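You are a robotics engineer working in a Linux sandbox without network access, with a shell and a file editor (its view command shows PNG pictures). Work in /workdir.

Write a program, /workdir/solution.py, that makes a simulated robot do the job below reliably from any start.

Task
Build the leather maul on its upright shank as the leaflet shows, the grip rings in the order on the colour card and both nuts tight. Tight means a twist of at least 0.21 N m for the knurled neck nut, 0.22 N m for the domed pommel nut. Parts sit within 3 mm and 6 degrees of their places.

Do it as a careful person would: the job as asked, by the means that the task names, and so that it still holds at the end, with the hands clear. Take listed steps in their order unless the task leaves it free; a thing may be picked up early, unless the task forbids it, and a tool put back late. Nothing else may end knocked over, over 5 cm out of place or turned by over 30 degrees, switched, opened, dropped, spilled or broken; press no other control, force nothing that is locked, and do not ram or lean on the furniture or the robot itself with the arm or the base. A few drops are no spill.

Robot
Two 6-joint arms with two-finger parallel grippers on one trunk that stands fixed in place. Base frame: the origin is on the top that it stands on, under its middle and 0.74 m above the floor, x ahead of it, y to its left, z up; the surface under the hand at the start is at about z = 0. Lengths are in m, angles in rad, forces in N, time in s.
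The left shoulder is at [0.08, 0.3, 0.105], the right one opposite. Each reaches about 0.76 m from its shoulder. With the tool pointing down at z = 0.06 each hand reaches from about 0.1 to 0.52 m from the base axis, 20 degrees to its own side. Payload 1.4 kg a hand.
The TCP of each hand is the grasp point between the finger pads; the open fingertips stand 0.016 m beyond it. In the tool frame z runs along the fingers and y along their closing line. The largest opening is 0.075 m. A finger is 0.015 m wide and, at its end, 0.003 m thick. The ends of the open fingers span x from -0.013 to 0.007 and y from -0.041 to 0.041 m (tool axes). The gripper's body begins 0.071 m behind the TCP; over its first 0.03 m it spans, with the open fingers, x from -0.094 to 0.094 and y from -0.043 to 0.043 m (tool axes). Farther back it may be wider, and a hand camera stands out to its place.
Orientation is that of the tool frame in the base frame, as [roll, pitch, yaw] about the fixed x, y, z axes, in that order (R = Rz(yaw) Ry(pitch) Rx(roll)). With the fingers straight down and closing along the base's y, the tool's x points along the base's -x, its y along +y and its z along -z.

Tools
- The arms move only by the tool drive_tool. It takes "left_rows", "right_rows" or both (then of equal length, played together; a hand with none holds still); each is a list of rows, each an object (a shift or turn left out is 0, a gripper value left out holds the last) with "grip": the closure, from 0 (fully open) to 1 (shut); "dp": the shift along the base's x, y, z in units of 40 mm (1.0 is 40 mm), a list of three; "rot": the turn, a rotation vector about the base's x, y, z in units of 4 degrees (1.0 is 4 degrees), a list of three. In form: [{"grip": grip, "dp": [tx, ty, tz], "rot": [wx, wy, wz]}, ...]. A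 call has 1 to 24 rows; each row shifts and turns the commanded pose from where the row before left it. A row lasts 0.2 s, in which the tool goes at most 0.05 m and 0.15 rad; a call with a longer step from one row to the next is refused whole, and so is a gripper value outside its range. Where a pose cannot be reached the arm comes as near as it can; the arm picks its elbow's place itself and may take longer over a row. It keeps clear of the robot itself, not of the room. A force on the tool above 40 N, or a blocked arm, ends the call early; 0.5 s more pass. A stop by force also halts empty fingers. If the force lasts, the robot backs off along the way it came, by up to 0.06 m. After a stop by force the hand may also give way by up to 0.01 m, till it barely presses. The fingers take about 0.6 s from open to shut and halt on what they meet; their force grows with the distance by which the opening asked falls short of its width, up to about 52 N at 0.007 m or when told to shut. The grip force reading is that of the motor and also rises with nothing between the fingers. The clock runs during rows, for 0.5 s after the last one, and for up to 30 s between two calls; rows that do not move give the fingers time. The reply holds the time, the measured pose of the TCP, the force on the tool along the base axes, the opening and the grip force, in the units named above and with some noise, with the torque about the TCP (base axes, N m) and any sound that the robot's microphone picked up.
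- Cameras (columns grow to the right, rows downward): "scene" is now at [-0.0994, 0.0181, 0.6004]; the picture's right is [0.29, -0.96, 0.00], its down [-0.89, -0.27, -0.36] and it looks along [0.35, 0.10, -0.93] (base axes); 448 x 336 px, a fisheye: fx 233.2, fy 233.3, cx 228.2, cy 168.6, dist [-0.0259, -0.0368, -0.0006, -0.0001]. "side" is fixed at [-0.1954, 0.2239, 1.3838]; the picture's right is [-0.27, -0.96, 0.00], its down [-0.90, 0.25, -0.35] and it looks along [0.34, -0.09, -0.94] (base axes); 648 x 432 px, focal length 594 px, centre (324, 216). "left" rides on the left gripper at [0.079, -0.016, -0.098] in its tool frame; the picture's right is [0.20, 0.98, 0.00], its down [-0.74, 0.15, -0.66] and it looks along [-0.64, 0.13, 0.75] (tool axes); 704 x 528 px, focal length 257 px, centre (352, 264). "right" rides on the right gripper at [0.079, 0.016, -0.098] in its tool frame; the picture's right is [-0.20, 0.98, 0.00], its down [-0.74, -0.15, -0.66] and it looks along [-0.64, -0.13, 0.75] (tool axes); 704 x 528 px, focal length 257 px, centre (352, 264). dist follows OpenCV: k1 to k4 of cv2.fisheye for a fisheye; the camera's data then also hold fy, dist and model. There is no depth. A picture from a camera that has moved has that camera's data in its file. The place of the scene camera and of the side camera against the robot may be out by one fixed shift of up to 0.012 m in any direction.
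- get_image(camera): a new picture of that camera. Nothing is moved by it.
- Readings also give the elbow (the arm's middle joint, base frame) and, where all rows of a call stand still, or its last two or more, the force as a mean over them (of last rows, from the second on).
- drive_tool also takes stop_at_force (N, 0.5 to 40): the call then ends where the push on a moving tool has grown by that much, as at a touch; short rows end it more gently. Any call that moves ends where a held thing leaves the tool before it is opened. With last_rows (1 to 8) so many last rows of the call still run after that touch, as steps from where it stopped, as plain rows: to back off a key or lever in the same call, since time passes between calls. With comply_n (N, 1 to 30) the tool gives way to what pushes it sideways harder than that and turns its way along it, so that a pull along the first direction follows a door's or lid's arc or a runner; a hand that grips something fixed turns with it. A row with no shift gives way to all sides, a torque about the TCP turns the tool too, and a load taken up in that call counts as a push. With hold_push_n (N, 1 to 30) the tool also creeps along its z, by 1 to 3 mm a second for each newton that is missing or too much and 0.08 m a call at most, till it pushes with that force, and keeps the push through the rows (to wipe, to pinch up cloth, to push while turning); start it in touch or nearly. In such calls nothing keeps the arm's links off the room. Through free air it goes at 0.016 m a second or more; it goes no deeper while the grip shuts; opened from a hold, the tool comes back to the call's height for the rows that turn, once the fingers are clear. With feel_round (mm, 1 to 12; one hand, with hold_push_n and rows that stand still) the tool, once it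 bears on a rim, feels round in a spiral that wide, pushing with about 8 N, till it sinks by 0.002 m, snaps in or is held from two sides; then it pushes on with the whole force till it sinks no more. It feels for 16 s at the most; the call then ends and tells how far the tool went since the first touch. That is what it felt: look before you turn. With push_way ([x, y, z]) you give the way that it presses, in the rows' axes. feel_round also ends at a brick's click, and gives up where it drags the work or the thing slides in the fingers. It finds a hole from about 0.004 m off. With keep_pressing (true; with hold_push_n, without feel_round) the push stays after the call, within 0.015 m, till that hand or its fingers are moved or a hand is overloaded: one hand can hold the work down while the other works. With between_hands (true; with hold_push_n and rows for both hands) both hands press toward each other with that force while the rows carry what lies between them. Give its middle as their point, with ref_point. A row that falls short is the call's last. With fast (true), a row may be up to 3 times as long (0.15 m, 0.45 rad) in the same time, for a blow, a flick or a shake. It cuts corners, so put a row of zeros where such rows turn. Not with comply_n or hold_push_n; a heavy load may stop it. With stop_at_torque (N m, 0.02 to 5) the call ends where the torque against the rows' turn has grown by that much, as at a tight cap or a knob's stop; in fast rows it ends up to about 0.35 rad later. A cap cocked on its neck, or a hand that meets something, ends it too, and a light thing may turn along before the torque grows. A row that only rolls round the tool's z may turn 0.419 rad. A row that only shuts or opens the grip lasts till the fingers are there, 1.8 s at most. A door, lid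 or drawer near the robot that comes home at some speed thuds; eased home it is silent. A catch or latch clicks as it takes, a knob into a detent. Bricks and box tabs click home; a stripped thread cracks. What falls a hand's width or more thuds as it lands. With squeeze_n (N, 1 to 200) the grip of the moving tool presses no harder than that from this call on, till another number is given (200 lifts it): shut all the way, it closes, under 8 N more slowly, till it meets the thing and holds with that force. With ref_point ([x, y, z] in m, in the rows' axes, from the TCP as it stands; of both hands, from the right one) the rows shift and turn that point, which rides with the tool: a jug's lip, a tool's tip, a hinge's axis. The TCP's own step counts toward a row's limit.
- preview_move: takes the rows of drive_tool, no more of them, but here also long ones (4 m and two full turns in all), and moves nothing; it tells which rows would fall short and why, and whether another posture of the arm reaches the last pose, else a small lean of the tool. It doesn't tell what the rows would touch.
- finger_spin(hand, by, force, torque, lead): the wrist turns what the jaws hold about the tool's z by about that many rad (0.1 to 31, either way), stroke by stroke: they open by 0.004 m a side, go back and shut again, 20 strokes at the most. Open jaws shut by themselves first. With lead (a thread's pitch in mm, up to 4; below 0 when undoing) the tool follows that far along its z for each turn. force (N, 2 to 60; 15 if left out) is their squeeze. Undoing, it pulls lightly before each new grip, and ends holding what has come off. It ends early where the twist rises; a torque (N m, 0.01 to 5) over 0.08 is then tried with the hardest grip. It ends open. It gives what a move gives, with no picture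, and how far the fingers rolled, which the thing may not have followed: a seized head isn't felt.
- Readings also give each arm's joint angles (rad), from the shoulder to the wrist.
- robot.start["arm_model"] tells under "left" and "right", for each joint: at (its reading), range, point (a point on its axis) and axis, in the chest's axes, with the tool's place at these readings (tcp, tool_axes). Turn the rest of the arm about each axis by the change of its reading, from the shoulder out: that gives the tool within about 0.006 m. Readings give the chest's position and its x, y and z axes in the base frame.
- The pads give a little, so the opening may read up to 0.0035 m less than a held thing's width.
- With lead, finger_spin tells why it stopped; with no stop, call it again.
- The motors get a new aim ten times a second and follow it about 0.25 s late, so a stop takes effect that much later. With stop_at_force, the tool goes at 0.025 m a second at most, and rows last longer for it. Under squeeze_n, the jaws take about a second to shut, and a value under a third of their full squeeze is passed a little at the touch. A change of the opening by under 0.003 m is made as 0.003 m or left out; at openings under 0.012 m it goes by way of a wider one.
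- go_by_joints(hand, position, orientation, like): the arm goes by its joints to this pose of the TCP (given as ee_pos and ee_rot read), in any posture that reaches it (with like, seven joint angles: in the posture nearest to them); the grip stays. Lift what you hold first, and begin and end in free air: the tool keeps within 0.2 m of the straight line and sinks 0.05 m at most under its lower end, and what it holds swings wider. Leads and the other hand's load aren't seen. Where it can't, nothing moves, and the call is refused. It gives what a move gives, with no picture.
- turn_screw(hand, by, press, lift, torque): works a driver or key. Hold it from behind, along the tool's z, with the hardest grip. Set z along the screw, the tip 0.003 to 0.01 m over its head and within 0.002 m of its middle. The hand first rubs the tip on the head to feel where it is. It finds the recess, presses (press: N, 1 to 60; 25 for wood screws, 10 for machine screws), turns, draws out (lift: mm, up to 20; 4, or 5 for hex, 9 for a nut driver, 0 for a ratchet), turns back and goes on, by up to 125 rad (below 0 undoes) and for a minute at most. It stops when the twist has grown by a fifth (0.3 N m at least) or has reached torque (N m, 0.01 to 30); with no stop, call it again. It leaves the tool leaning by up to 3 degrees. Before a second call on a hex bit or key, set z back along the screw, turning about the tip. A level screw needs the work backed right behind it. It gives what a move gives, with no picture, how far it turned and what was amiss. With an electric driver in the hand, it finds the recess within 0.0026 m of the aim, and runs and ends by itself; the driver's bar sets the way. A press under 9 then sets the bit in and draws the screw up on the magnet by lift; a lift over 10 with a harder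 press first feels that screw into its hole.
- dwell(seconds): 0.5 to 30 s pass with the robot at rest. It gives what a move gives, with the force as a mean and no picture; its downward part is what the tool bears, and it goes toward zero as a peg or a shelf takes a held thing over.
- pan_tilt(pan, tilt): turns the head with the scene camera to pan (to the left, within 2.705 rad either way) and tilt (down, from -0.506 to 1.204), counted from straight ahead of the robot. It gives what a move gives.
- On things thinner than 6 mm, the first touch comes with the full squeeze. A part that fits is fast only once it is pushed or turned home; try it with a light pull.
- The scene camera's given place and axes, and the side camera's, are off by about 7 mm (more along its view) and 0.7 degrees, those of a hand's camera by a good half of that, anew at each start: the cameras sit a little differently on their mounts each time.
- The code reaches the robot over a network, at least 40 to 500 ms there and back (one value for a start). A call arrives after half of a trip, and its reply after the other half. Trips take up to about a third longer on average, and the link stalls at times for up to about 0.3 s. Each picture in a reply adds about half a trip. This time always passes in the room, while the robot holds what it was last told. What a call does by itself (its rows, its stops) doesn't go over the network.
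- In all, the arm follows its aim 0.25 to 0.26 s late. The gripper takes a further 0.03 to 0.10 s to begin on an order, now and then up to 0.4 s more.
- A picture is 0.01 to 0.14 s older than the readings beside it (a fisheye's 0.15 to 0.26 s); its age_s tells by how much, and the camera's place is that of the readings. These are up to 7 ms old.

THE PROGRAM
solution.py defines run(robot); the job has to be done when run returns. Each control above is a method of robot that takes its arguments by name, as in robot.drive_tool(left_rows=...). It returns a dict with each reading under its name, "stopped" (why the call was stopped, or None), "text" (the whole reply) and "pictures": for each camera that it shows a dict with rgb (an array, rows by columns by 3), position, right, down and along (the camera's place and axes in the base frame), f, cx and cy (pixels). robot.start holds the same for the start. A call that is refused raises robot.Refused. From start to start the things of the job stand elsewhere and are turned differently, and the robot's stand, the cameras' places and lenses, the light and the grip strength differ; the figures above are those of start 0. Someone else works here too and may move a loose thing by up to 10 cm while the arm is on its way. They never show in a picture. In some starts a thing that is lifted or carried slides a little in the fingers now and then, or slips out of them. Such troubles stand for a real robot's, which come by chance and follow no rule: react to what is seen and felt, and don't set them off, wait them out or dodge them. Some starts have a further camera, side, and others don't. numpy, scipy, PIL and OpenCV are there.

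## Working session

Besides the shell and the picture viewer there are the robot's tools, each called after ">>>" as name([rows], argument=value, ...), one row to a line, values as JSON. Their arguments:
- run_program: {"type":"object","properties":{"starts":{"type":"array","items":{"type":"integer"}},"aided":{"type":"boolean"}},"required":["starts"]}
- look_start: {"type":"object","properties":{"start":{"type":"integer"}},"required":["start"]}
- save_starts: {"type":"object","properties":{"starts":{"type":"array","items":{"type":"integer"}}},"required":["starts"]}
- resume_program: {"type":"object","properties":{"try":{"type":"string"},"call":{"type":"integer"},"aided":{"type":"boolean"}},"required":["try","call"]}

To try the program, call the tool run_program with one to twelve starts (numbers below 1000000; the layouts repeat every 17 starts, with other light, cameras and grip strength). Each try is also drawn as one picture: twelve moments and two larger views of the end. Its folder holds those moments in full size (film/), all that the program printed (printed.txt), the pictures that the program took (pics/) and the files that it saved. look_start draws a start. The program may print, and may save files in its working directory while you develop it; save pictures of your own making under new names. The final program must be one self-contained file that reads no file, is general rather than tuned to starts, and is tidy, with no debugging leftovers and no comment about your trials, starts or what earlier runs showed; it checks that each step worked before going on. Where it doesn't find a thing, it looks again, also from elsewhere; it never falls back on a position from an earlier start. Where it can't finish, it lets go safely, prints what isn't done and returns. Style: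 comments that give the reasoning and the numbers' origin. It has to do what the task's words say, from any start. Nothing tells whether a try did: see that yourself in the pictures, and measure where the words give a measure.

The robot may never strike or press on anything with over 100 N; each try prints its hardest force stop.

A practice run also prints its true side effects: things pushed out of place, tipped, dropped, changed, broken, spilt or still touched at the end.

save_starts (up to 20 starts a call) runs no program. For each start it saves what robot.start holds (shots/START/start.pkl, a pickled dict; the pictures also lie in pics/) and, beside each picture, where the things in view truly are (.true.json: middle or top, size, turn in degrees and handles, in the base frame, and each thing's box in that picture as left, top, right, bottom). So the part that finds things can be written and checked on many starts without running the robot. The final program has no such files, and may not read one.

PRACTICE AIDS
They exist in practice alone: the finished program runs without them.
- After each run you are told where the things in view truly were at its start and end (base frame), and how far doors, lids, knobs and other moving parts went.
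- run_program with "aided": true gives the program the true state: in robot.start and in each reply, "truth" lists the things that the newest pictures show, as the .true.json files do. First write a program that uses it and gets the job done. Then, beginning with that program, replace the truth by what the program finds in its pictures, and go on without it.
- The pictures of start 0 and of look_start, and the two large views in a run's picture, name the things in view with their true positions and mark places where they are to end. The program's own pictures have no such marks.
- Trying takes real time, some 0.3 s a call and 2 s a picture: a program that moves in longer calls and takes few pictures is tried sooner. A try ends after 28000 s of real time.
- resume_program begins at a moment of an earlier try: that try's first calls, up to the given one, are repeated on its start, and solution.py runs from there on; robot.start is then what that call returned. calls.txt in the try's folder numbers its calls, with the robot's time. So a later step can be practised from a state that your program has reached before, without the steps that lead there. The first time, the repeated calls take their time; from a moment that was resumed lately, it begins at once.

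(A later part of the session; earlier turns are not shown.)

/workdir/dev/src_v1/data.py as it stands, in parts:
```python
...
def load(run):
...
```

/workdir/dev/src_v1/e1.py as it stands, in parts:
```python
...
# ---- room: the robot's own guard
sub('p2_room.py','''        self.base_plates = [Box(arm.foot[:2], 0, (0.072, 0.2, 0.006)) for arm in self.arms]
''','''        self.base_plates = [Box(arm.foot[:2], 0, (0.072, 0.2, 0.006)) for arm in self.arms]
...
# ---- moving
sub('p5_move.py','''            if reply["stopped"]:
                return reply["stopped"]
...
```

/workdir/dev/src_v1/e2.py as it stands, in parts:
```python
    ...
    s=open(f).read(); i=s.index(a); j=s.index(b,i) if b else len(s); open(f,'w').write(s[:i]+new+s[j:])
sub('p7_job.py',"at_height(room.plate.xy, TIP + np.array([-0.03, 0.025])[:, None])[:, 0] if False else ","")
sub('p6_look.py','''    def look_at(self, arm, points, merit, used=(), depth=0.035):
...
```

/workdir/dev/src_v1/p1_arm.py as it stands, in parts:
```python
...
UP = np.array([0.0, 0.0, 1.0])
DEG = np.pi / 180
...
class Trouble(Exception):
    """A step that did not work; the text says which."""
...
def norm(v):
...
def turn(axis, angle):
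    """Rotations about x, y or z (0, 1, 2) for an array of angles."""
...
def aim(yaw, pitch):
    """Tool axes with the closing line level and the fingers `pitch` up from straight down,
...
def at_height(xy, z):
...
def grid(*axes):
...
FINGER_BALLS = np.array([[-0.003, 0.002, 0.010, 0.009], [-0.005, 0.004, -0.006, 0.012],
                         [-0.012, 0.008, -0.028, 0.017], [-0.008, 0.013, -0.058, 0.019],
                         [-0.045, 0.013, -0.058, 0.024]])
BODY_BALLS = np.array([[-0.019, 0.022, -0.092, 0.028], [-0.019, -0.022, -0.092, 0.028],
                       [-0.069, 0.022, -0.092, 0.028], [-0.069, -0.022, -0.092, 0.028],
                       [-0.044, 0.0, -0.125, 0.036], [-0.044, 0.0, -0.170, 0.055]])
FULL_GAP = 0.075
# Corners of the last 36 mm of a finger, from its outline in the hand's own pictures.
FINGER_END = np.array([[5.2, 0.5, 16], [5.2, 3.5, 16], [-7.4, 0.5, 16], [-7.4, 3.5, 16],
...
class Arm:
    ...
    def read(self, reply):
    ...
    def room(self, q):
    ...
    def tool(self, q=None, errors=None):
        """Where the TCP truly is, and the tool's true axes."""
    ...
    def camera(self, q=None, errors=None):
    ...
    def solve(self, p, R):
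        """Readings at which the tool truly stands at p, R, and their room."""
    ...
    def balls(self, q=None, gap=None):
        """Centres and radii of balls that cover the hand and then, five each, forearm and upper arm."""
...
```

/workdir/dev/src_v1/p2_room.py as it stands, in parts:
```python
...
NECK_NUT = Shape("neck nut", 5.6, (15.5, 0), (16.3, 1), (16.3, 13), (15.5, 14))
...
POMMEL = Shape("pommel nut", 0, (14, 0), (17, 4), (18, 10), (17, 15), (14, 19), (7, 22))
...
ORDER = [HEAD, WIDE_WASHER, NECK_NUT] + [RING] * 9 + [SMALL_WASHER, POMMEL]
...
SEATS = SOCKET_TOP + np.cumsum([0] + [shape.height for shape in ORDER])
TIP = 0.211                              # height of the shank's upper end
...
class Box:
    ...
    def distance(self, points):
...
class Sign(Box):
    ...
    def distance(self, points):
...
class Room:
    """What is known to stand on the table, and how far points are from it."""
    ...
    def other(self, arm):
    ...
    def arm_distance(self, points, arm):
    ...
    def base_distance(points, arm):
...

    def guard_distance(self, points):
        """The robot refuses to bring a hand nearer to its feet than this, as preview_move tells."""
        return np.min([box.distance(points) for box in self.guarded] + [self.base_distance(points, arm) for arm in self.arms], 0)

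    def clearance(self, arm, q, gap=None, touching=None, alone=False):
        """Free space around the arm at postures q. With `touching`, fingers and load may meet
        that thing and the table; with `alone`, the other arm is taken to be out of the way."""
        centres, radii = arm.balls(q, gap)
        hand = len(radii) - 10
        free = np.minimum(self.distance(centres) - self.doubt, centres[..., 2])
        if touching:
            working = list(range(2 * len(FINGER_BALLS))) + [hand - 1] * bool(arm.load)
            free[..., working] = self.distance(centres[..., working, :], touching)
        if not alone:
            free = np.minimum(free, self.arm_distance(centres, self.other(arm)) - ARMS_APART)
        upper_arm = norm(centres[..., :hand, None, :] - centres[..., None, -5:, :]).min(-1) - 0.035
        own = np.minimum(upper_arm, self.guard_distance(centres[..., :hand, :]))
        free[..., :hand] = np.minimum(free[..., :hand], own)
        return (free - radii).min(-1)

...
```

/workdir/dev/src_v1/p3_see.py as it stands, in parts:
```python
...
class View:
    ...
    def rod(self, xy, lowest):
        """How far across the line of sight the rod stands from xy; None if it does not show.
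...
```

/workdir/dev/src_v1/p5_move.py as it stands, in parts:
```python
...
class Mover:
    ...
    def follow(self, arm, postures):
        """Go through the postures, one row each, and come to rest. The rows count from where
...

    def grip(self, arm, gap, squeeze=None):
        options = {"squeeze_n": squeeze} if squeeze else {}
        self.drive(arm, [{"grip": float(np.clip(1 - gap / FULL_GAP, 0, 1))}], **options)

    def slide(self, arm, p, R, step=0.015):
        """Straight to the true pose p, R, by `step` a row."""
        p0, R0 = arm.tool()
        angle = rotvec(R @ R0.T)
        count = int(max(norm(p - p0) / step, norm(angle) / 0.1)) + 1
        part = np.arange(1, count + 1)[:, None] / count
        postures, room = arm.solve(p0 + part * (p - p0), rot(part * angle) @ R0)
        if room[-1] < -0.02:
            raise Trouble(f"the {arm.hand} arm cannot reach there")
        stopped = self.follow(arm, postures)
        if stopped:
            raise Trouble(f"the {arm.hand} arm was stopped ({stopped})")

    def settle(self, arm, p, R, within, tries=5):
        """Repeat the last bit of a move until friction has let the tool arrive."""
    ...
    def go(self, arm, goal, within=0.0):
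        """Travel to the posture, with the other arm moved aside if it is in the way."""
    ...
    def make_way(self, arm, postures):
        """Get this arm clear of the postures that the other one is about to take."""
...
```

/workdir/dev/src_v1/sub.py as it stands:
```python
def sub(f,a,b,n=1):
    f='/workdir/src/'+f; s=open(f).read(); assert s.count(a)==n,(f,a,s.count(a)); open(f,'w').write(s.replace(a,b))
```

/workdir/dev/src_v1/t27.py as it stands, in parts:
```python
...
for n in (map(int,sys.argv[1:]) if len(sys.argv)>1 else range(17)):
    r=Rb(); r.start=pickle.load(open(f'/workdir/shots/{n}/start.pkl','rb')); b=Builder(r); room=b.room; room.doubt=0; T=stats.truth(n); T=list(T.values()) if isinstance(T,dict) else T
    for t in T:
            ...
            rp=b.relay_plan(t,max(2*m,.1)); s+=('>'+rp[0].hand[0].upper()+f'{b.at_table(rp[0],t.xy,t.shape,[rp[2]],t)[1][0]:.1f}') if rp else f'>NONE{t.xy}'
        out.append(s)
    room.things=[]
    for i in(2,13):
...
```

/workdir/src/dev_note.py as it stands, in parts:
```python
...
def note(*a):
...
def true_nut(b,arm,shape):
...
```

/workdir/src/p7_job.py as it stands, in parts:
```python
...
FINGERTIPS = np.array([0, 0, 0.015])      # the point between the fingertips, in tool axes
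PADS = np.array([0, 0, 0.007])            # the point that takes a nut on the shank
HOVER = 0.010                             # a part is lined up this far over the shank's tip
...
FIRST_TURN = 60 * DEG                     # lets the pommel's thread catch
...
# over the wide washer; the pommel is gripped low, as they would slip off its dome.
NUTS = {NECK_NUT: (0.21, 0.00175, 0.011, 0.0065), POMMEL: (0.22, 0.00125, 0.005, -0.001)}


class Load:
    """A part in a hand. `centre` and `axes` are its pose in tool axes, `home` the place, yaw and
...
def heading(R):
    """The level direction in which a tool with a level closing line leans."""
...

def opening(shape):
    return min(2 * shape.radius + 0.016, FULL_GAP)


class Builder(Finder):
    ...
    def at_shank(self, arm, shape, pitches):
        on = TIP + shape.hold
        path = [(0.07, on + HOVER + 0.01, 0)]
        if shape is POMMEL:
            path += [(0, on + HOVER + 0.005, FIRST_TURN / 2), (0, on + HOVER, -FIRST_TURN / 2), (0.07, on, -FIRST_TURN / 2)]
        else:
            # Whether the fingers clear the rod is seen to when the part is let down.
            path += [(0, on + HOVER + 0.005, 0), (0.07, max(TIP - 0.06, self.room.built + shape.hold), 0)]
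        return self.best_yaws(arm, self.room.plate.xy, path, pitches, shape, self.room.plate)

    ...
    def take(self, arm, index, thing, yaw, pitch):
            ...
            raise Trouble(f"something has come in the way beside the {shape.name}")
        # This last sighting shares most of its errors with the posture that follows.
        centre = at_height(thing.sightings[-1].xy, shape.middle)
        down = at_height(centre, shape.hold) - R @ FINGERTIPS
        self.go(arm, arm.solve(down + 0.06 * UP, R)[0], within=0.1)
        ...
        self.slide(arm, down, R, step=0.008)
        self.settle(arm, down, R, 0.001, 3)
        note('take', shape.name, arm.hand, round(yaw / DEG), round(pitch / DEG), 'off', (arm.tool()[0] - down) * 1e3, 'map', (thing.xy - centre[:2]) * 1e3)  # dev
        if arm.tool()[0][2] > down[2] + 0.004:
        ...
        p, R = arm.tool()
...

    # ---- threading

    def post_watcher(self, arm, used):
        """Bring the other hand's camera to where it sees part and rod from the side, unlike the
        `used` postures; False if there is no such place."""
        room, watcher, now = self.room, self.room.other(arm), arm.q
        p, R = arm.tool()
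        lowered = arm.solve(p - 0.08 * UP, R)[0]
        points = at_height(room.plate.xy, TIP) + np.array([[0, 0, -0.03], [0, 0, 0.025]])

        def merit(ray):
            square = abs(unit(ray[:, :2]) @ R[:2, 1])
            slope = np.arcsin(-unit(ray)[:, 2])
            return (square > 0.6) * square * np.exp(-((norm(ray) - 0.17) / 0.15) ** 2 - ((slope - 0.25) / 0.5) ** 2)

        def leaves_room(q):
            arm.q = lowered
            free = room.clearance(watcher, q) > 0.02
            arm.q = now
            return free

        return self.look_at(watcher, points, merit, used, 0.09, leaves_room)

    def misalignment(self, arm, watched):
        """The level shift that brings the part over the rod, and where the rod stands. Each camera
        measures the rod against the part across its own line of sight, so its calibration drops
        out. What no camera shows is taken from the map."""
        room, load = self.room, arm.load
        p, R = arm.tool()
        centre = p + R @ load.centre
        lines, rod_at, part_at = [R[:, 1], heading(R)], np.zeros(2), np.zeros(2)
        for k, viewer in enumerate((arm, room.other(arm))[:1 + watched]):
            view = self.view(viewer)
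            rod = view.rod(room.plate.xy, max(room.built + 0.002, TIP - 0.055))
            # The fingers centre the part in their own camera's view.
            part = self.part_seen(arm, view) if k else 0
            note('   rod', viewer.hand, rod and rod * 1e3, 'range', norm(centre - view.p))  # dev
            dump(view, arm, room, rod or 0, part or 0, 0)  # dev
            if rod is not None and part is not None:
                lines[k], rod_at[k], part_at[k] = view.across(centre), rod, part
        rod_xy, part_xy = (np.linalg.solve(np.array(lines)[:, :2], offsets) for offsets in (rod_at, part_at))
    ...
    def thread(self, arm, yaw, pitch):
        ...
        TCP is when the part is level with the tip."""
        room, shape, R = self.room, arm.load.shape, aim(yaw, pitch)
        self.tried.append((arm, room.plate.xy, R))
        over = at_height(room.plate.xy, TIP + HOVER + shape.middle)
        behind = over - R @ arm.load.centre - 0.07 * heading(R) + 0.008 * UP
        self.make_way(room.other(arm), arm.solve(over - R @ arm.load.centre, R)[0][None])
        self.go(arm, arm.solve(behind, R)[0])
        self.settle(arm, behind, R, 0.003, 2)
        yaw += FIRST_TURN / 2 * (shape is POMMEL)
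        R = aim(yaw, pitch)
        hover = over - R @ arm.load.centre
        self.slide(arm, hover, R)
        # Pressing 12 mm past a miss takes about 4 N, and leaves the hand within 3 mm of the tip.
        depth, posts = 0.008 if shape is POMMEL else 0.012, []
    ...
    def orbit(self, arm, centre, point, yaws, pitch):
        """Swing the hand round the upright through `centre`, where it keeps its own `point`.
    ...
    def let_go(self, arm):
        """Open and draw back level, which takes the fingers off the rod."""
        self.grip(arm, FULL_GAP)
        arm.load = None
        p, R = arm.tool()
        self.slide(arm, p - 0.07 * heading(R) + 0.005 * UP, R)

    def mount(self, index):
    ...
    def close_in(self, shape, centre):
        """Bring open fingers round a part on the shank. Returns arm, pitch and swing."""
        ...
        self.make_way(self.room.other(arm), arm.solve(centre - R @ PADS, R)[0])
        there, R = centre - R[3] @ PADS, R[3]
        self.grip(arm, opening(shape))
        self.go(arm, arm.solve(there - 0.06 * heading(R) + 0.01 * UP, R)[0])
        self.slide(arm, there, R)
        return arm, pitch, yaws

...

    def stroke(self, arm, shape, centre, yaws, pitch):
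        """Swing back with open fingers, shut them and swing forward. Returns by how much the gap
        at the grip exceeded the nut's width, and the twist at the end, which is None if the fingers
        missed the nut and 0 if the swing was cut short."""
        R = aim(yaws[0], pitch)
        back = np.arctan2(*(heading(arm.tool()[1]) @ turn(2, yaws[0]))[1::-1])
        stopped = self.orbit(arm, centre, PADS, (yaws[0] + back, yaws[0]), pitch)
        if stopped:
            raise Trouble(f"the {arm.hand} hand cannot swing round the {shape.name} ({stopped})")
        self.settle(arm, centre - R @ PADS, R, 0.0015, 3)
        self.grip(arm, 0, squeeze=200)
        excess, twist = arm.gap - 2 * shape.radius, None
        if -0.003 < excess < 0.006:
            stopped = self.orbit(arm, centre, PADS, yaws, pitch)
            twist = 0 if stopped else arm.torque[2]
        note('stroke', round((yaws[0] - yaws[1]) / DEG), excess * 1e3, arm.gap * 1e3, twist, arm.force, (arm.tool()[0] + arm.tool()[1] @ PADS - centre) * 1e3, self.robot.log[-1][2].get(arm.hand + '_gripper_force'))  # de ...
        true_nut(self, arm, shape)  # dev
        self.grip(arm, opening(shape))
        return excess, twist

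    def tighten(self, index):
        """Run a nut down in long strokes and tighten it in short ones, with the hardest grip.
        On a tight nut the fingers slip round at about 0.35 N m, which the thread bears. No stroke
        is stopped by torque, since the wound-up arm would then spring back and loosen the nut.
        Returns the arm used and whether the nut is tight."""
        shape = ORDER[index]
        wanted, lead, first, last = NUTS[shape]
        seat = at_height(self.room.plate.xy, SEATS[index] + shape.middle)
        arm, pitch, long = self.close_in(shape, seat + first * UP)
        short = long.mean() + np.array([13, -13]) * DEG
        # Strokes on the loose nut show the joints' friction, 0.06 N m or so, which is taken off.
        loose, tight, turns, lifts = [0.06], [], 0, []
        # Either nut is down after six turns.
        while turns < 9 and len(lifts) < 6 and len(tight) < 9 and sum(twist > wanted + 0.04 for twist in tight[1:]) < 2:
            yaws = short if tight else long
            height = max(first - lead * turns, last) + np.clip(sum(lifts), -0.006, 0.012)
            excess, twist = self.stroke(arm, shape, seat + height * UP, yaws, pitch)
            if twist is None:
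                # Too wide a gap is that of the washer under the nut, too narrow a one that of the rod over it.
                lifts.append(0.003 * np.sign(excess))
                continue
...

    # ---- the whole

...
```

```bash
cd /workdir/src; export OMP_NUM_THREADS=1; cat > guard2.py <<'E'
import sys,glob,pickle
from p7_job import *
np.set_printoptions(precision=3,suppress=True,linewidth=200)
for d in sorted(glob.glob('/workdir/runs/02[3-9]*')):
    try: log=pickle.load(open(d+'/log.pkl','rb'))
    except Exception: continue
    st=log[0][2]; room=Room(st); last=None
    for i,(n,kw,r) in enumerate(log):
        if "meet the robot" not in r.get('text',''): continue
        h='left' if 'left_rows' in kw else 'right'; arm=room.arms[h=='right']
        for a in room.arms: a.read(r); a.errors=a.errors*0
        if last is not None and norm(arm.q-last)<.1: continue
        last=arm.q
        c,rad=arm.balls(); k=len(rad)-10
        up=(norm(c[:k,None]-c[None,-5:]).min(-1)-.035-rad[:k]); g=room.guard_distance(c[:k])-rad[:k]
        o=room.arm_distance(c,room.other(arm))-rad
        print(d[-7:],i,h[0],arm.q,'room',round(float(arm.room(arm.q)),2),'upper',up.argmin(),round(up.min(),3),'guard',g.argmin(),round(g.min(),3),'other',round(o.min(),3),arm.tool()[0]-arm.foot)
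print(arm.limits.T, arm.links)
E
python3 guard2.py | head -30
```

```text
_start0 513 r [ 1.376  0.615  1.441  0.613 -0.384 -0.7  ] room 0.89 upper 15 0.213 guard 0 -0.002 other 0.035 [0.061 0.493 0.031]
start19 306 r [ 1.321  0.863  0.883  0.962 -0.612 -0.969] room 0.33 upper 15 0.196 guard 0 0.003 other 0.018 [0.071 0.546 0.073]
start38 146 l [-0.354 -0.942  2.58   0.58   0.059  0.058] room 0.47 upper 16 0.059 guard 16 0.015 other 0.441 [ 0.204 -0.083  0.124]
start38 266 l [-0.026 -0.825  2.544  0.654  0.389  0.428] room 0.51 upper 16 0.059 guard 16 0.018 other 0.443 [ 0.21  -0.052  0.111]
start38 273 l [-0.31  -0.965  2.599  0.56   0.009  0.047] room 0.46 upper 16 0.061 guard 16 0.016 other 0.455 [ 0.21  -0.067  0.124]
start42 265 r [-0.017 -0.652  2.663  0.556  0.139  0.172] room 0.39 upper 16 0.067 guard 16 0.013 other 0.44 [ 0.2   -0.019  0.04 ]
start42 280 r [-0.241 -0.597  2.529  0.688 -0.262 -0.434] room 0.52 upper 16 0.056 guard 16 0.017 other 0.413 [ 0.207 -0.025  0.065]
start47 86 r [ 0.816 -0.964  2.767  0.474  0.538  0.452] room 0.29 upper 15 0.063 guard 16 0.004 other 0.189 [0.189 0.1   0.08 ]
start50 81 r [ 0.872 -0.828  2.766  0.343  0.397  0.213] room 0.29 upper 15 0.072 guard 16 0.005 other 0.182 [0.186 0.135 0.069]
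start50 199 r [ 0.61  -0.964  2.526  0.636 -0.107 -0.158] room 0.53 upper 16 0.055 guard 16 0.012 other 0.395 [0.171 0.133 0.142]
start50 208 r [ 0.505 -0.862  2.493  0.682 -0.07  -0.147] room 0.56 upper 16 0.051 guard 16 0.01 other 0.413 [0.186 0.109 0.128]
[[-2.583 -1.536  0.035 -1.536 -1.536 -2.059]
 [ 3.019  2.059  3.054  1.536  1.536  2.059]] [[ 0.02   0.     0.105]
 [-0.     0.     0.264]
 [-0.06   0.     0.245]
 [-0.     0.     0.074]
 [ 0.     0.     0.   ]
 [ 0.044  0.     0.166]]
```

```bash
cd /workdir/src; export OMP_NUM_THREADS=1; cat > guard3.py <<'E'
import sys,glob,pickle
from p7_job import *
np.set_printoptions(precision=3,suppress=True,linewidth=200)
import matplotlib; matplotlib.use('Agg')
E
cat > guard3.py <<'E'
import sys,glob,pickle
from p7_job import *
np.set_printoptions(precision=3,suppress=True,linewidth=200)
OK=[];BAD=[]
for d in sorted(glob.glob('/workdir/runs/02[0-9]*')):
    try: log=pickle.load(open(d+'/log.pkl','rb')); room=Room(log[0][2])
    except Exception: continue
    for i,(n,kw,r) in enumerate(log):
        if n!='drive_tool' or len((kw.get('left_rows') or kw.get('right_rows')))<2: continue
        h='left' if 'left_rows' in kw else 'right'; arm=room.arms[h=='right']; arm.read(r); arm.errors=arm.errors*0
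        e=arm.camera()[0]-arm.foot; v=(norm(e[:2]),e[2],np.arctan2(e[1],e[0])-arm.q[0])
        if v[0]<.17 and v[1]<.24: (BAD if "meet the robot" in r['text'] else OK).append(v)
OK=np.array(OK); BAD=np.array(BAD)
print(np.unique(BAD.round(3),axis=0)[:,:2].T)
for z in np.arange(.04,.24,.02):
    m=(OK[:,1]>=z)&(OK[:,1]<z+.02)
    if m.any(): print(round(z,2),m.sum(),np.sort(OK[m,0])[:4])
E
python3 guard3.py | head -30
```

```text
[[0.089 0.091 0.092 0.094 0.094 0.095 0.095 0.096 0.096 0.097 0.098 0.098 0.101 0.117 0.119]
 [0.135 0.134 0.077 0.119 0.12  0.116 0.117 0.104 0.114 0.117 0.07  0.07  0.066 0.063 0.071]]
0.04 104 [0.094 0.094 0.094 0.095]
0.06 126 [0.093 0.094 0.095 0.095]
0.08 92 [0.092 0.093 0.094 0.096]
0.1 90 [0.086 0.087 0.087 0.087]
0.12 44 [0.079 0.079 0.079 0.081]
0.14 14 [0.08  0.08  0.087 0.092]
0.16 53 [0.074 0.082 0.083 0.085]
0.18 100 [0.075 0.076 0.082 0.085]
0.2 105 [0.047 0.076 0.079 0.085]
0.22 110 [0.06  0.066 0.067 0.074]
```

```bash
cd /workdir/src; export OMP_NUM_THREADS=1; cat > guard3.py <<'E'
import sys,glob,pickle
from p7_job import *
np.set_printoptions(precision=3,suppress=True,linewidth=200)
OK=[];BAD=[]
for d in sorted(glob.glob('/workdir/runs/02[0-9]*')):
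    try: log=pickle.load(open(d+'/log.pkl','rb')); room=Room(log[0][2])
    except Exception: continue
    for i,(n,kw,r) in enumerate(log):
        if n!='drive_tool' or len((kw.get('left_rows') or kw.get('right_rows')))<2: continue
        h='left' if 'left_rows' in kw else 'right'; arm=room.arms[h=='right']; arm.read(r); arm.errors=arm.errors*0
        e=arm.camera()[0]-arm.foot; l=e@turn(2,arm.q[0]); c,rad=arm.balls()
        v=(norm(e[:2]),*l,np.arctan2(e[1],e[0]),*arm.q[1:5],int(d.split('start')[1]),i,h=='left')
        if v[0]<.1 and v[3]<.15: (BAD if "meet the robot" in r['text'] else OK).append(v)
OK=np.array(OK); BAD=np.array(BAD)
print(BAD); print(len(OK)); print(OK[np.argsort(OK[:,0])][::len(OK)//14])
E
python3 guard3.py | head -40
```

```text
[[  0.098   0.077  -0.062   0.07   -1.072  -0.845   2.737   0.793  -0.372   3.    476.      1.   ]
 [  0.098   0.076  -0.062   0.07   -1.072  -0.844   2.737   0.794  -0.374   3.    477.      1.   ]
 [  0.098   0.076  -0.062   0.07   -1.072  -0.844   2.737   0.794  -0.374   3.    478.      1.   ]
 [  0.098   0.076  -0.062   0.07   -1.073  -0.845   2.738   0.794  -0.374   3.    479.      1.   ]
 [  0.096   0.095  -0.011   0.114  -0.425  -0.961   2.608   0.551  -0.021  21.    154.      1.   ]
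 [  0.094   0.093  -0.013   0.12   -0.491  -0.942   2.58    0.58    0.059  38.    146.      1.   ]
 [  0.094   0.094  -0.012   0.119  -0.471  -0.941   2.582   0.577   0.055  38.    147.      1.   ]
 [  0.094   0.094  -0.012   0.119  -0.471  -0.941   2.582   0.576   0.055  38.    148.      1.   ]
 [  0.097   0.097   0.008   0.117   0.055  -0.825   2.544   0.654   0.389  38.    266.      1.   ]
 [  0.095   0.094  -0.011   0.117  -0.425  -0.965   2.599   0.56    0.009  38.    273.      1.   ]
 [  0.095   0.094  -0.011   0.116  -0.428  -0.961   2.6     0.559   0.008  38.    274.      1.   ]
 [  0.095   0.094  -0.011   0.116  -0.428  -0.961   2.6     0.559   0.008  38.    275.      1.   ]
 [  0.092   0.088   0.028   0.077   0.288  -0.652   2.663   0.556   0.139  42.    265.      0.   ]
 [  0.096   0.094  -0.017   0.104  -0.419  -0.597   2.529   0.688  -0.262  42.    280.      0.   ]
 [  0.091   0.091   0.004   0.134   0.65   -0.964   2.526   0.636  -0.107  50.    199.      0.   ]
 [  0.091   0.091   0.004   0.134   0.65   -0.964   2.526   0.636  -0.107  50.    200.      0.   ]
 [  0.091   0.091   0.004   0.134   0.65   -0.964   2.527   0.636  -0.107  50.    201.      0.   ]
 [  0.089   0.089   0.002   0.135   0.532  -0.862   2.493   0.682  -0.07   50.    208.      0.   ]
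 [  0.089   0.089   0.002   0.135   0.532  -0.862   2.493   0.682  -0.07   50.    209.      0.   ]
 [  0.089   0.089   0.002   0.135   0.532  -0.862   2.493   0.682  -0.07   50.    210.      0.   ]]
70
[[  0.079   0.057   0.054   0.134   0.589   0.023   2.485   1.082  -0.135   0.    620.      0.   ]
 [  0.087   0.047   0.073   0.104   0.412  -0.519   2.623   0.985   0.132  50.    481.      0.   ]
 [  0.092   0.086   0.034   0.089   0.116  -0.628   2.612   0.645   0.158  35.    122.      0.   ]
 [  0.093   0.087   0.034   0.064   0.117  -0.584   2.697   0.521   0.156  35.    124.      0.   ]
 [  0.094   0.09    0.027   0.051   0.263  -0.609   2.752   0.413   0.135  42.    263.      0.   ]
 [  0.095   0.095  -0.009   0.124  -0.402  -0.866   2.539   0.614   0.006  38.    282.      1.   ]
 [  0.096   0.087  -0.039   0.064  -0.031  -0.645   2.715   0.533  -0.204   0.     89.      1.   ]
 [  0.096   0.096  -0.01    0.053   0.302  -0.542   2.721   0.375  -0.05   21.    300.      1.   ]
 [  0.097   0.084   0.048   0.065   0.59   -0.611   2.679   0.741   0.447  35.    422.      1.   ]
 [  0.097   0.097  -0.01    0.078   0.301  -0.579   2.635   0.498  -0.051  21.    298.      1.   ]
 [  0.098   0.076  -0.062   0.106  -1.069  -0.842   2.593   0.94   -0.372   3.    481.      1.   ]
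 [  0.098   0.097  -0.011   0.078   0.291  -0.579   2.635   0.496  -0.059  21.    587.      1.   ]
 [  0.099   0.092  -0.035   0.089  -0.584  -0.664   2.618   0.615  -0.187  39.    411.      1.   ]
 [  0.1     0.096  -0.025   0.078   0.254  -0.572   2.615   0.615  -0.353  42.    390.      0.   ]]
```

```bash
cd /workdir/src; cat > takes.py <<'E'
import sys,glob,pickle,numpy as np
np.set_printoptions(precision=1,suppress=True,linewidth=200)
for d in sorted(sum((glob.glob(f'/workdir/runs/{a}*') for a in sys.argv[1:]),[])):
    log=pickle.load(open(d+'/log.pkl','rb')); out=[]
    for i,(n,kw,r) in enumerate(log):
        if kw.get('squeeze_n')==30:
            h='left' if 'left_rows' in kw else 'right'; k=i-1
            while len(log[k][1].get(h+'_rows',[]))==2: k-=1
            out.append('%.0f/%.0f/%.0f'%(log[k][2][h+'_force'][2],log[i-1][2][h+'_force'][2],r[h+'_force'][2]))
    print(d[-7:],' '.join(out))
E
python3 takes.py 023 024
```

```text
_start0 9/12/11 9/12/11 5/13/13 -0/0/0 6/16/13 5/11/11 2/8/7 0/3/0 6/11/12 3/7/6 6/8/8 0/0/1 4/8/7 1/2/2 4/9/8 4/10/7 2/5/5 4/13/10
start19 1/3/1 4/1/2 2/2/3 2/1/1 6/6/1 0/3/3 0/1/1 4/8/4 2/1/3 -0/1/1 4/2/0 0/4/4 1/1/-0 3/3/2 4/1/1 4/7/5 0/2/2
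start21 4/10/8 8/15/6 4/10/4 7/9/4 0/2/3 6/8/3 7/8/3 7/14/4 2/5/4 6/9/7 7/14/3 -0/2/2 5/7/4
start35 1/1/-0 4/3/2 0/1/0 1/1/0 0/0/0 -0/2/-0 1/3/1 4/5/4 1/-1/-0 1/3/2 6/6/4 1/4/3 8/8/5
start38 1/1/2 3/3/0 4/4/1 4/1/2 1/1/-0 2/2/2 4/8/3 5/6/1 2/2/1 3/3/1 3/6/5 4/10/3 4/5/1 4/4/3
start39 1/1/0 1/-0/-0 4/3/1 1/1/0 0/3/2 1/2/-0 4/3/2 0/0/1 -0/-0/-0 2/2/0 -0/-0/0 0/1/2 3/1/2
start42 6/11/10 5/8/5 5/7/3 1/6/2 8/13/9 4/4/3 2/12/8 6/6/3 6/10/11 4/7/2 5/7/4 5/2/1 4/10/3 6/10/5
start47 5/3/4 3/7/4 2/4/2 7/6/5 -0/5/1 0/0/1 2/2/0 0/4/1 5/6/2 5/2/4 6/9/4 5/8/5 8/14/-0 8/17/6
start50 7/5/3 6/4/1 -0/3/1 5/13/11 6/10/4 7/13/5 6/10/4 6/12/5 6/7/2 -1/0/2 8/19/4 8/12/4 6/7/2 3/1/2 1/3/0 6/12/7
```

```bash
cd /workdir/src; cat > e.py <<'E'
from sub import sub
f='p2_room.py'
sub(f,'''    def guard_distance(self, points):
        """The robot refuses to bring a hand nearer to its feet than this, as preview_move tells."""
        return np.min([box.distance(points) for box in self.guarded] + [self.base_distance(points, arm) for arm in self.arms], 0)
''','''    def guard_distance(self, points, arm):
        """The robot refuses to bring a hand nearer to its feet than this, as preview_move tells.
        It goes by its readings, and keeps the camera 0.1 from the axis of its own arm."""
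        own = self.base_distance(points - arm.errors[9:12], arm) - 0.021
        return np.min([own, self.base_distance(points, self.other(arm)), *(box.distance(points) for box in self.guarded)], 0)
''')
sub(f,"self.guard_distance(centres[..., :hand, :]))","self.guard_distance(centres[..., :hand, :], arm))")
f='p7_job.py'
sub(f,"NUTS = {NECK_NUT: (0.21, 0.00175, 0.011, 0.0065),","NUTS = {NECK_NUT: (0.21, 0.00175, 0.009, 0.0045),")
sub(f,'''        self.settle(arm, down, R, 0.001, 3)
''','''        # The fingertips are to touch the table; pressed on harder, they would jam as they shut.
        for _ in range(3):
            if arm.force[2] < 4:
                self.settle(arm, down, R, 0.001, 1)
''')
sub(f,'''    # ---- threading

''','''    # ---- threading

    def low_way(self, arm, goal, yaw, pitch):
        """Postures for three legs that take the TCP to `goal` with the part level: low over the
        table, straight up and across; or None. A part that falls far onto an edge can roll off
        the table, so it is raised only near the goal, and over a bare spot."""
        p, R = arm.tool()
        first = yaw + yaw_from(R, yaw)
        spots = np.vstack([p[:2], goal[:2] + grid(*[np.arange(-0.18, 0.181, 0.02)] * 2)])
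        space = self.room.distance(at_height(spots, 0)) - arm.load.shape.radius
        order = np.argsort(norm(spots - goal[:2]) + 0.2 * norm(spots - p[:2]) - 2 * space.clip(0, 0.035))
        for spot in spots[order][space[order] > 0.015][:120]:
            for midway in (yaw, (first + yaw) / 2, first):
                corners = np.array([[*p, first], [*spot, p[2] + 0.012, midway], [*spot, goal[2] + 0.01, yaw], [*goal, yaw]])
                # A row goes 0.025 m or turns 0.1 rad at most.
                counts = (norm(np.diff(corners, axis=0) / [0.025, 0.025, 0.025, 0.1]) + 1).astype(int)
                path = np.vstack([np.linspace(a, b, count + 1)[1:] for a, b, count in zip(corners, corners[1:], counts)])
                q, room = arm.solve(path[:, :3], aim(path[:, 3], np.full(len(path), pitch)))
                if room.min() > 0.03:
                    low, high = np.split(q, [counts[:2].sum()])
                    # Leaving the place where the part lay, the hand has to gain its 12 mm gradually.
                    if ((self.room.clearance(arm, low, alone=True) > np.minimum(0.004 * np.arange(len(low)), 0.012)).all()
                            and (self.room.clearance(arm, high, touching=self.room.plate, alone=True) > 0.005).all()):
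                        return np.split(q, np.cumsum(counts)[:2])
        return None

    def carry(self, arm, goal, yaw, pitch):
        """Bring the TCP to `goal` over the shank. The load makes the arm sag, so its height is
        put right before the last stretch, which passes over the tip."""
        other, R = self.room.other(arm), aim(yaw, pitch)
        legs = self.low_way(arm, goal, yaw, pitch)
        postures = np.vstack(legs or [arm.solve(goal, R)[0]])
        self.make_way(other, postures)
        note('carry', legs and [len(leg) for leg in legs], self.room.clearance(arm, postures, touching=self.room.plate).min())  # dev
        if legs and self.room.clearance(arm, postures, touching=self.room.plate).min() > -0.002:
            beside = arm.tool(legs[1][-1])
            for leg in legs[:2]:
                self.pass_through(arm, leg)
        else:
            beside = goal - 0.07 * heading(R) + 0.008 * UP, R
            self.go(arm, arm.solve(*beside)[0])
        self.settle(arm, *beside, 0.003, 2)
        self.slide(arm, goal, R, step=0.02)

''')
sub(f,'''        room, shape, R = self.room, arm.load.shape, aim(yaw, pitch)
        self.tried.append((arm, room.plate.xy, R))
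        over = at_height(room.plate.xy, TIP + HOVER + shape.middle)
        behind = over - R @ arm.load.centre - 0.07 * heading(R) + 0.008 * UP
        self.make_way(room.other(arm), arm.solve(over - R @ arm.load.centre, R)[0][None])
        self.go(arm, arm.solve(behind, R)[0])
        self.settle(arm, behind, R, 0.003, 2)
        yaw += FIRST_TURN / 2 * (shape is POMMEL)
        R = aim(yaw, pitch)
        hover = over - R @ arm.load.centre
        self.slide(arm, hover, R)
''','''        room, shape = self.room, arm.load.shape
        self.tried.append((arm, room.plate.xy, aim(yaw, pitch)))
        yaw += FIRST_TURN / 2 * (shape is POMMEL)
        R = aim(yaw, pitch)
        hover = at_height(room.plate.xy, TIP + HOVER + shape.middle) - R @ arm.load.centre
        self.carry(arm, hover, yaw, pitch)
''')
sub(f,'''        path = [(0.07, on + HOVER + 0.01, 0)]
        if shape is POMMEL:
            path += [(0, on + HOVER + 0.005, FIRST_TURN / 2), (0, on + HOVER, -FIRST_TURN / 2), (0.07, on, -FIRST_TURN / 2)]
        else:
            # Whether the fingers clear the rod is seen to when the part is let down.
            path += [(0, on + HOVER + 0.005, 0), (0.07, max(TIP - 0.06, self.room.built + shape.hold), 0)]
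''','''        first = FIRST_TURN / 2 * (shape is POMMEL)
        path = [(0.07, on + HOVER + 0.01, first), (0, on + HOVER + 0.005, first)]
        if shape is POMMEL:
            path += [(0, on + HOVER, -first), (0.05, on, -first)]
        else:
            # Whether the fingers clear the rod is seen to when the part is let down.
            path += [(0.05, max(TIP - 0.09, self.room.built) + shape.hold, 0)]
''')
sub(f,'''def opening(shape):''','''def yaw_from(R, yaw):
    """The angle from the compass direction `yaw` to the tool's heading."""
    x, y, _ = heading(R) @ turn(2, yaw)
    return np.arctan2(y, x)


def opening(shape):''')
sub(f,'''        """Open and draw back level, which takes the fingers off the rod."""
        self.grip(arm, FULL_GAP)
        arm.load = None
        p, R = arm.tool()
        self.slide(arm, p - 0.07 * heading(R) + 0.005 * UP, R)
''','''        """Open and draw back off the rod, as far, level and straight as the arm has room for."""
        self.grip(arm, FULL_GAP)
        arm.load = None
        p, R = arm.tool()
        back, up, turned = grid([0.07, 0.05], [0.005, 0.03, -0.02, 0.06], [0, 0.4, -0.4]).T
        ends, axes = p - back[:, None] * heading(R) + up[:, None] * UP, turn(2, turned) @ R
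        q, room = arm.solve(ends, axes)
        k = np.minimum(room / 10, self.room.clearance(arm, q)).clip(None, 0.005).argmax()
        note('let go', k)  # dev
        self.slide(arm, ends[k], axes[k])
''')
sub(f,'''        there, R = centre - R[3] @ PADS, R[3]
        self.grip(arm, opening(shape))
        self.go(arm, arm.solve(there - 0.06 * heading(R) + 0.01 * UP, R)[0])
        self.slide(arm, there, R)
''','''        entries, room = arm.solve(centre - R @ PADS - 0.06 * heading(R) + 0.01 * UP, R)
        k = np.minimum(room / 10, self.room.clearance(arm, entries, opening(shape))).argmax()
        self.grip(arm, opening(shape))
        self.go(arm, entries[k])
        self.slide(arm, centre - R[k] @ PADS, R[k])
''')
a=open(f).read()
i=a.index("    def stroke(self"); j=a.index("    # ---- the whole")
a=a[:i]+'''    def stroke(self, arm, shape, centre, yaws, pitch):
        """Swing back with open fingers, shut them, and swing forward through the yaws until the
        twist rises. Returns how far it got and the twist there, or None and the way in which the
        next grip should move: 1 is up, -1 down."""
        R = aim(yaws[0], pitch)
        stopped = self.orbit(arm, centre, PADS, (yaws[0] + yaw_from(arm.tool()[1], yaws[0]), yaws[0]), pitch)
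        if stopped:
            raise Trouble(f"the {arm.hand} hand cannot swing round the {shape.name} ({stopped})")
        self.settle(arm, centre - R @ PADS, R, 0.0015, 3)
        self.grip(arm, 0, squeeze=200)
        # Too wide a gap is that of the washer under the nut, too narrow a one that of its upper rim or the rod.
        excess = arm.gap - 2 * shape.radius
        result = None, np.sign(excess)
        twists = []  # dev
        for piece in zip(yaws, yaws[1:]) if -0.0022 < excess < 0.006 else []:
            slipped = self.orbit(arm, centre, PADS, piece, pitch)
            result = (None, -1) if slipped else (yaws[0] - piece[1], arm.torque[2])
            twists.append(round(float(arm.torque[2]), 2))  # dev
            if slipped or arm.torque[2] > RISEN:
                break
        note('stroke', len(yaws) - 1, excess * 1e3, arm.gap * 1e3, twists, arm.force, (arm.tool()[0] + arm.tool()[1] @ PADS - centre) * 1e3, self.robot.log[-1][2].get(arm.hand + '_gripper_force'))  # dev
        true_nut(self, arm, shape)  # dev
        self.grip(arm, opening(shape))
        return result

    def tighten(self, index):
        """Run a nut down in long strokes and tighten it in short ones, with the hardest grip.
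        On a tight nut the fingers slip round at about 0.35 N m, which the thread bears; wound up
        much further they ride off it, so the twist is read every 37 degrees or less. No stroke is
        stopped by torque, since the wound-up arm would then spring back and loosen the nut.
        Returns the arm used and whether the nut is tight."""
        shape = ORDER[index]
        wanted, lead, first, last = NUTS[shape]
        seat = at_height(self.room.plate.xy, SEATS[index] + shape.middle)
        arm, pitch, swing = self.close_in(shape, seat + first * UP)
        long, short = np.linspace(*swing, 4), swing.mean() + np.array([13, -13]) * DEG
        # Strokes on the loose nut show the joints' friction, 0.06 N m or so, which is taken off.
        loose, tight, turns, lifts = [0.06], [], 0, []
        # Either nut is down after six turns.
        while turns < 9 and len(lifts) < 6 and len(tight) < 9 and sum(twist > wanted + 0.04 for twist in tight[1:]) < 2:
            height = max(first - lead * turns, last) + np.clip(sum(lifts), -0.005, 0.01)
            angle, found = self.stroke(arm, shape, seat + height * UP, short if tight else long, pitch)
            if angle is None:
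                lifts.append(0.0025 * found)
            elif found < RISEN:
                loose, tight, turns = loose + [found], [], turns + angle / (2 * np.pi)
            else:
                tight.append(found - np.median(loose))
        self.let_go(arm)
        return arm, sum(twist > wanted for twist in tight[1:]) >= 2

'''+a[j:]
open(f,'w').write(a)
sub(f,'''POMMEL: (0.22, 0.00125, 0.005, -0.001)}
''','''POMMEL: (0.22, 0.00125, 0.005, -0.001)}
RISEN = 0.17                              # a twist (N m) above what the joints' friction gives
''')
f='p5_move.py'
sub(f,'''        stopped = self.follow(arm, postures)
        if stopped:
            raise Trouble(f"the {arm.hand} arm was stopped ({stopped})")
''','''        self.pass_through(arm, postures)
''')
sub(f,'''    def grip(self, arm, gap''','''    def pass_through(self, arm, postures):
        stopped = self.follow(arm, postures)
        if stopped:
            raise Trouble(f"the {arm.hand} arm was stopped ({stopped})")

    def grip(self, arm, gap''')
E
python3 e.py; rm e.py; export OMP_NUM_THREADS=1
python3 - <<'E'
s=open('t27.py').read()
s=s.replace("        out.append(s)\n","""        else:
            sh=t.shape; R=aim(a,pitch); p=at_height(t.xy,sh.hold)-R@FINGERTIPS; arm.load=Load(sh,(at_height(t.xy,sh.middle)-p)@R,R.T,None); arm.gap=2*sh.radius; arm.q=arm.solve(p+.032*UP,R)[0]
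            keep=room.things; room.things=[x for x in keep if x is not t]; c+=FIRST_TURN/2*(sh is POMMEL); goal=at_height(room.plate.xy,TIP+HOVER+sh.middle)-aim(c,pitch)@arm.load.centre
            t1=time.time(); legs=b.low_way(arm,goal,c,pitch); s+=('/%d'%(100*norm(arm.tool(legs[1][-1])[0][:2]-goal[:2])) if legs else '/NO')+('!' if time.time()-t1>.5 else ''); room.things=keep; arm.load=None
        room.things=[x for x in room.things if x is not t]
        out.append(s)
""")
open('t27.py','w').write(s)
E
python3 t27.py
```

```text
0 [0.28 0.07] 14 hR1.0/12 wL0.8/10 nL0.9/8 rR0.9/10 rL0.9/10 rL0.9/12 rL0.9/12 rL0.8/10 rL0.3/8 rR0.8/11 rL0.9/11 rL0.9/10 sL-0.1>NONE[ 0.14 -0.28] pR0.7/10 |l55/110 |l55/110 1s
1 [0.28 0.03] 14 hL0.9/12 wL0.9/13 nR0.9/10 rR0.9/11 rL0.9/10 rL0.9/13 rL0.9/9 rR0.9/8 rR0.9/11 rR0.9/10 rR0.9/10 rL0.9/10 sR0.9/10 pR0.8/9 |l55/110 |l55/110 1s
2 [0.34 0.  ] 14 hR0.9/12 wL0.9/10 nL0.9/8 rL0.9/10 rR0.4/10 rL0.9/10 rL0.9/10 rR0.9/10 rL0.9/8 rL0.9/10 rR-0.4>NONE[ 0.4  -0.04] rL0.9/10 sR0.9/10 pL0.7/11 |l55/110 |l55/110 1s
3 [0.35 0.01] 14 hL1.0/12 wL0.9/12 nL0.9/8 rL0.9/11 rL0.8/10 rL0.9/12 rR0.9/11 rL0.9/10 rL0.9/8 rL0.9/10 rR0.9/10 rR0.9/9 sL0.9/10 pR0.7/10 |l55/110 |l55/110 1s
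4 [0.33 0.21] 14 hL0.9/11 wL0.7/10 nL0.7/8 rL0.7/12 rL0.7/8 rL0.7/12 rL0.7/12 rL0.7/12 rL0.7/8 rL0.7/11 rL0.7/8 rL0.7/12 sL0.8/12 pL0.5/8 |l55/110 |l55/100 1s
5 [0.34 0.01] 14 hR1.0/14 wR0.9/12 nL0.1>R0.8 rL0.9/12 rL0.9/10 rR0.9/10 rL0.9/10 rL0.9/10 rL0.9/9 rL0.9/10 rL0.9/10 rR0.9/10 sR0.9/10 pL0.7/8 |l55/110 |l55/110 1s
6 [0.33 0.  ] 14 hR1.0/11 wL0.9/12 nR0.9/11 rR0.9/10 rL0.9/10 rL0.9/8 rL0.9/10 rL0.9/8 rR0.9/10 rR0.9/11 rL0.9/8 rL0.9/9 sR0.9/10 pL0.7/10 |l55/110 |l55/110 1s
7 [0.34 0.01] 14 hL1.0/12 wL0.9/8 nR0.8/10 rL0.9/12 rL0.9/9 rR0.9/10 rL0.9/10 rL0.9/9 rL0.9/9 rR0.8/10 rL0.9/7 rL0.9/10 sR0.9/10 pL0.7/9 |l55/110 |l55/110 1s
8 [ 0.33 -0.19] 14 hR1.0/12 wR0.8/17 nR0.8/10 rR0.6/10 rR0.8/12 rR0.8/8 rR0.8/8 rR0.8/11 rR0.8/8 rR0.8/8 rR0.8/10 rR0.8/14 sR0.8/8 pR0.5/9 |r55/110 |r55/105 1s
9 [0.34 0.02] 14 hL1.0/10 wR0.9/17 nR0.9/10 rR0.9/10 rL0.5/NO rR-0.2>L0.3 rL0.8/11 rL0.9/10 rR0.9/10 rL0.9/10 rL0.9/10 rR0.9/10 sL0.9/10 pL0.7/10 |l55/110 |l55/110 1s
10 [0.3  0.06] 14 hL1.0/13 wL0.9/11 nL0.9/12 rL0.9/8 rL0.8/7 rR0.9/10 rL0.9/10 rR0.9/10 rL0.9/10 rL0.9/10 rL0.9/10 rR0.7/10 sR0.9/10 pL0.7/10 |l55/110 |l55/110 1s
11 [0.34 0.01] 14 hR1.0/10 wL0.9/12 nL0.6/10 rR0.6/10 rL0.9/10 rL0.9/8 rL0.9/9 rL0.9/9 rR0.9/9 rL0.9/10 rR0.9/10 rL0.9/9 sR0.8/10 pL0.0>L0.3 |l55/110 |l55/110 1s
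12 [0.34 0.01] 14 hL1.0/12 wL0.9/12 nR0.9/10 rL-0.9>NONE[ 0.14 -0.32] rL0.9/8 rL0.9/10 rR0.9/10 rL0.9/10 rL0.9/10 rR0.8/8 rR0.9/10 rL0.5/11 sL0.9/8 pL0.7/10 |l55/110 |l55/110 1s
13 [ 0.33 -0.19] 14 hR1.0/13 wR0.8/11 nR0.8/8 rR0.5/11 rR0.8/8 rR0.8/12 rR0.3/10 rR0.8/8 rR0.8/11 rR0.8/8 rR0.8/9 rR0.8/10 sR0.8/10 pR0.5/10 |r55/110 |r55/105 1s
14 [0.33 0.21] 14 hL1.0/12 wL0.7/14 nL0.7/8 rL0.7/8 rL0.7/8 rL0.7/8 rL0.7/12 rL0.7/11 rL0.7/12 rL0.7/12 rL0.7/8 rL0.7/11 sL0.8/12 pL0.5/12 |l55/110 |l55/100 1s
15 [0.32 0.  ] 14 hR1.0/14 wL0.9/10 nR0.9/8 rL0.9/10 rL0.9/10 rR0.9/10 rL0.9/10 rL0.9/10 rL0.9/10 rL0.9/10 rR0.9/10 rL0.9/11 sR0.9/9 pR0.8/10 |l55/110 |l55/110 1s
16 [ 0.28 -0.14] 14 hL0.9/10 wL0.7/12 nR0.6/8 rR0.6/10 rL0.7/10 rR0.6/9 rL0.7/10 rL0.7/10 rR-0.8>R0.4 rL0.7/10 rL0.7/10 rL0.7/11 sL0.6/10 pR0.4/10 |r55/110 |r55/100 1s
```

```bash
cd /workdir/src; cat > e.py <<'E'
from sub import sub
f='p2_room.py'
sub(f,'''    def guard_distance(self, points, arm):
        """The robot refuses to bring a hand nearer to its feet than this, as preview_move tells.
        It goes by its readings, and keeps the camera 0.1 from the axis of its own arm."""
        own = self.base_distance(points - arm.errors[9:12], arm) - 0.021
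        return np.min([own, self.base_distance(points, self.other(arm)), *(box.distance(points) for box in self.guarded)], 0)
''','''    def guard_distance(self, points):
        """The robot refuses to bring a hand nearer to its feet than this, as preview_move tells."""
        return np.min([box.distance(points) for box in self.guarded] + [self.base_distance(points, arm) for arm in self.arms], 0)
''')
sub(f,'''self.guard_distance(centres[..., :hand, :], arm))
''','''self.guard_distance(centres[..., :hand, :]))
        # The robot also keeps the camera, as it reads it, 0.1 from the axis of its own arm.
        camera = self.base_distance(centres[..., CAMERA_BALL, :] - arm.errors[9:12], arm) - 0.021
        own[..., CAMERA_BALL] = np.minimum(own[..., CAMERA_BALL], camera)
''')
sub('p1_arm.py','FULL_GAP = 0.075\n','CAMERA_BALL = 2 * len(FINGER_BALLS) + len(BODY_BALLS)      # the ball that follows these\nFULL_GAP = 0.075\n')
E
python3 e.py; rm e.py; export OMP_NUM_THREADS=1; python3 t27.py | grep -oE "^[0-9]+ |[a-z][LR](-[0-9.]+|0\.[0-4])[^ ]*( +-?[0-9.]+ +-?[0-9.]+\])?" | tr '\n' ' '; python3 build.py dev
```

```text
0  rL0.3/8 sL-0.1>NONE[ 0.14 -0.28] 1  2  rR0.4/10 rR-0.4>NONE[ 0.4  -0.04] 3  4  5  nL0.1>R0.8 6  7  8  9  rR-0.2>L0.3 10  11  pL0.0>L0.3 12  rL-0.9>NONE[ 0.14 -0.32] 13  14  15  16  rR0.1>R0.5 pR0.4/10 1962 lines
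```

```bash
cd /workdir/dev/src_v1; export OMP_NUM_THREADS=1; python3 t27.py 0 2 12 | cut -c1-220; cd /workdir/src; sed 's/room.doubt=0;/room.doubt=0; b.caution=-.005;/' t27.py > t27b.py; python3 t27b.py 0 2 12; grep -E "relay|plan 12|take small|TROUBLE" ../runs/023_start0/notes.txt | cut -c1-150 | head
```

```text
0 [0.28 0.07] 14 hR1.0 wL0.9 nL0.9 rR0.9 rL0.9 rL0.9 rL0.8 rL0.8 rL0.3 rR0.8 rL0.9 rL0.9 sL-0.1>R0.3 pR0.8 |l55/110 |l55/110 1s
2 [0.34 0.  ] 14 hR0.9 wL0.9 nL0.9 rL0.9 rR-0.1>L0.5 rL0.9 rL0.9 rL0.8 rL0.9 rL0.9 rR-0.4>NONE[ 0.4  -0.04] rL0.9 sR0.9 pL0.8 |l55/110 |l55/110 1s
12 [0.34 0.01] 14 hL1.0 wL0.9 nR0.9 rL-0.9>R0.3 rL0.9 rL0.9 rR0.9 rL0.6 rL0.9 rR0.8 rR0.9 rL0.5 sL0.9 pL0.9 |l55/110 |l55/110 1s
0 [0.28 0.07] 14 hR1.0/12 wL0.9/15 nL0.9/8 rR0.9/10 rL0.9/10 rL0.9/12 rL0.9/11 rL0.9/10 rL0.5/8 rR0.9/11 rL0.9/11 rL0.9/10 sL0.1>R0.1 pR0.8/10 |l55/110 |l55/110 1s
2 [0.34 0.  ] 14 hR1.0/12 wL0.9/10 nL0.9/8 rL0.9/10 rR0.5/10 rL0.9/10 rL0.9/10 rR0.9/10 rL0.9/8 rL0.9/10 rR-0.1>R0.3 rL0.9/10 sR0.9/10 pR0.8/10 |l55/110 |l55/110 1s
12 [0.34 0.01] 14 hL1.0/12 wL0.9/12 nR0.9/10 rR-0.8>NONE[ 0.14 -0.32] rL0.9/8 rL0.9/10 rL0.9/10 rL0.9/10 rL0.9/10 rR0.8/8 rR0.9/10 rL0.9/11 sL0.9/8 pR0.8/10 |l55/110 |l55/110 1s
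[210s #94] TROUBLE the left arm was stopped (stopped in row 4 (left hand): the held thing left the tool; the commanded pose is now the measured one)
[303s #144] TROUBLE the fingers did not close on the neck nut
[946s #451] relay [ 0.02 -0.14] [ 0.24 -0.06]
[1066s #513] TROUBLE the right arm was stopped (right hand out of reach, approached as far as the arm can: row 1 (row 1: the arm would meet the robot'
[1253s #610] plan 12 small washer [ 0.13 -0.28] -0.377 left
[1253s #610] TROUBLE the small washer is out of reach
[1264s #614] plan 12 small washer [ 0.13 -0.28] -0.286 left
[1264s #614] relay [ 0.13 -0.28] [ 0.26 -0.06]
[1281s #623] take small washer right -24 -30 off [-0.66  0.08  1.82] map [-0.22 -1.06]
[1305s #635] plan 12 small washer [ 0.26 -0.06] 1.0 right
```

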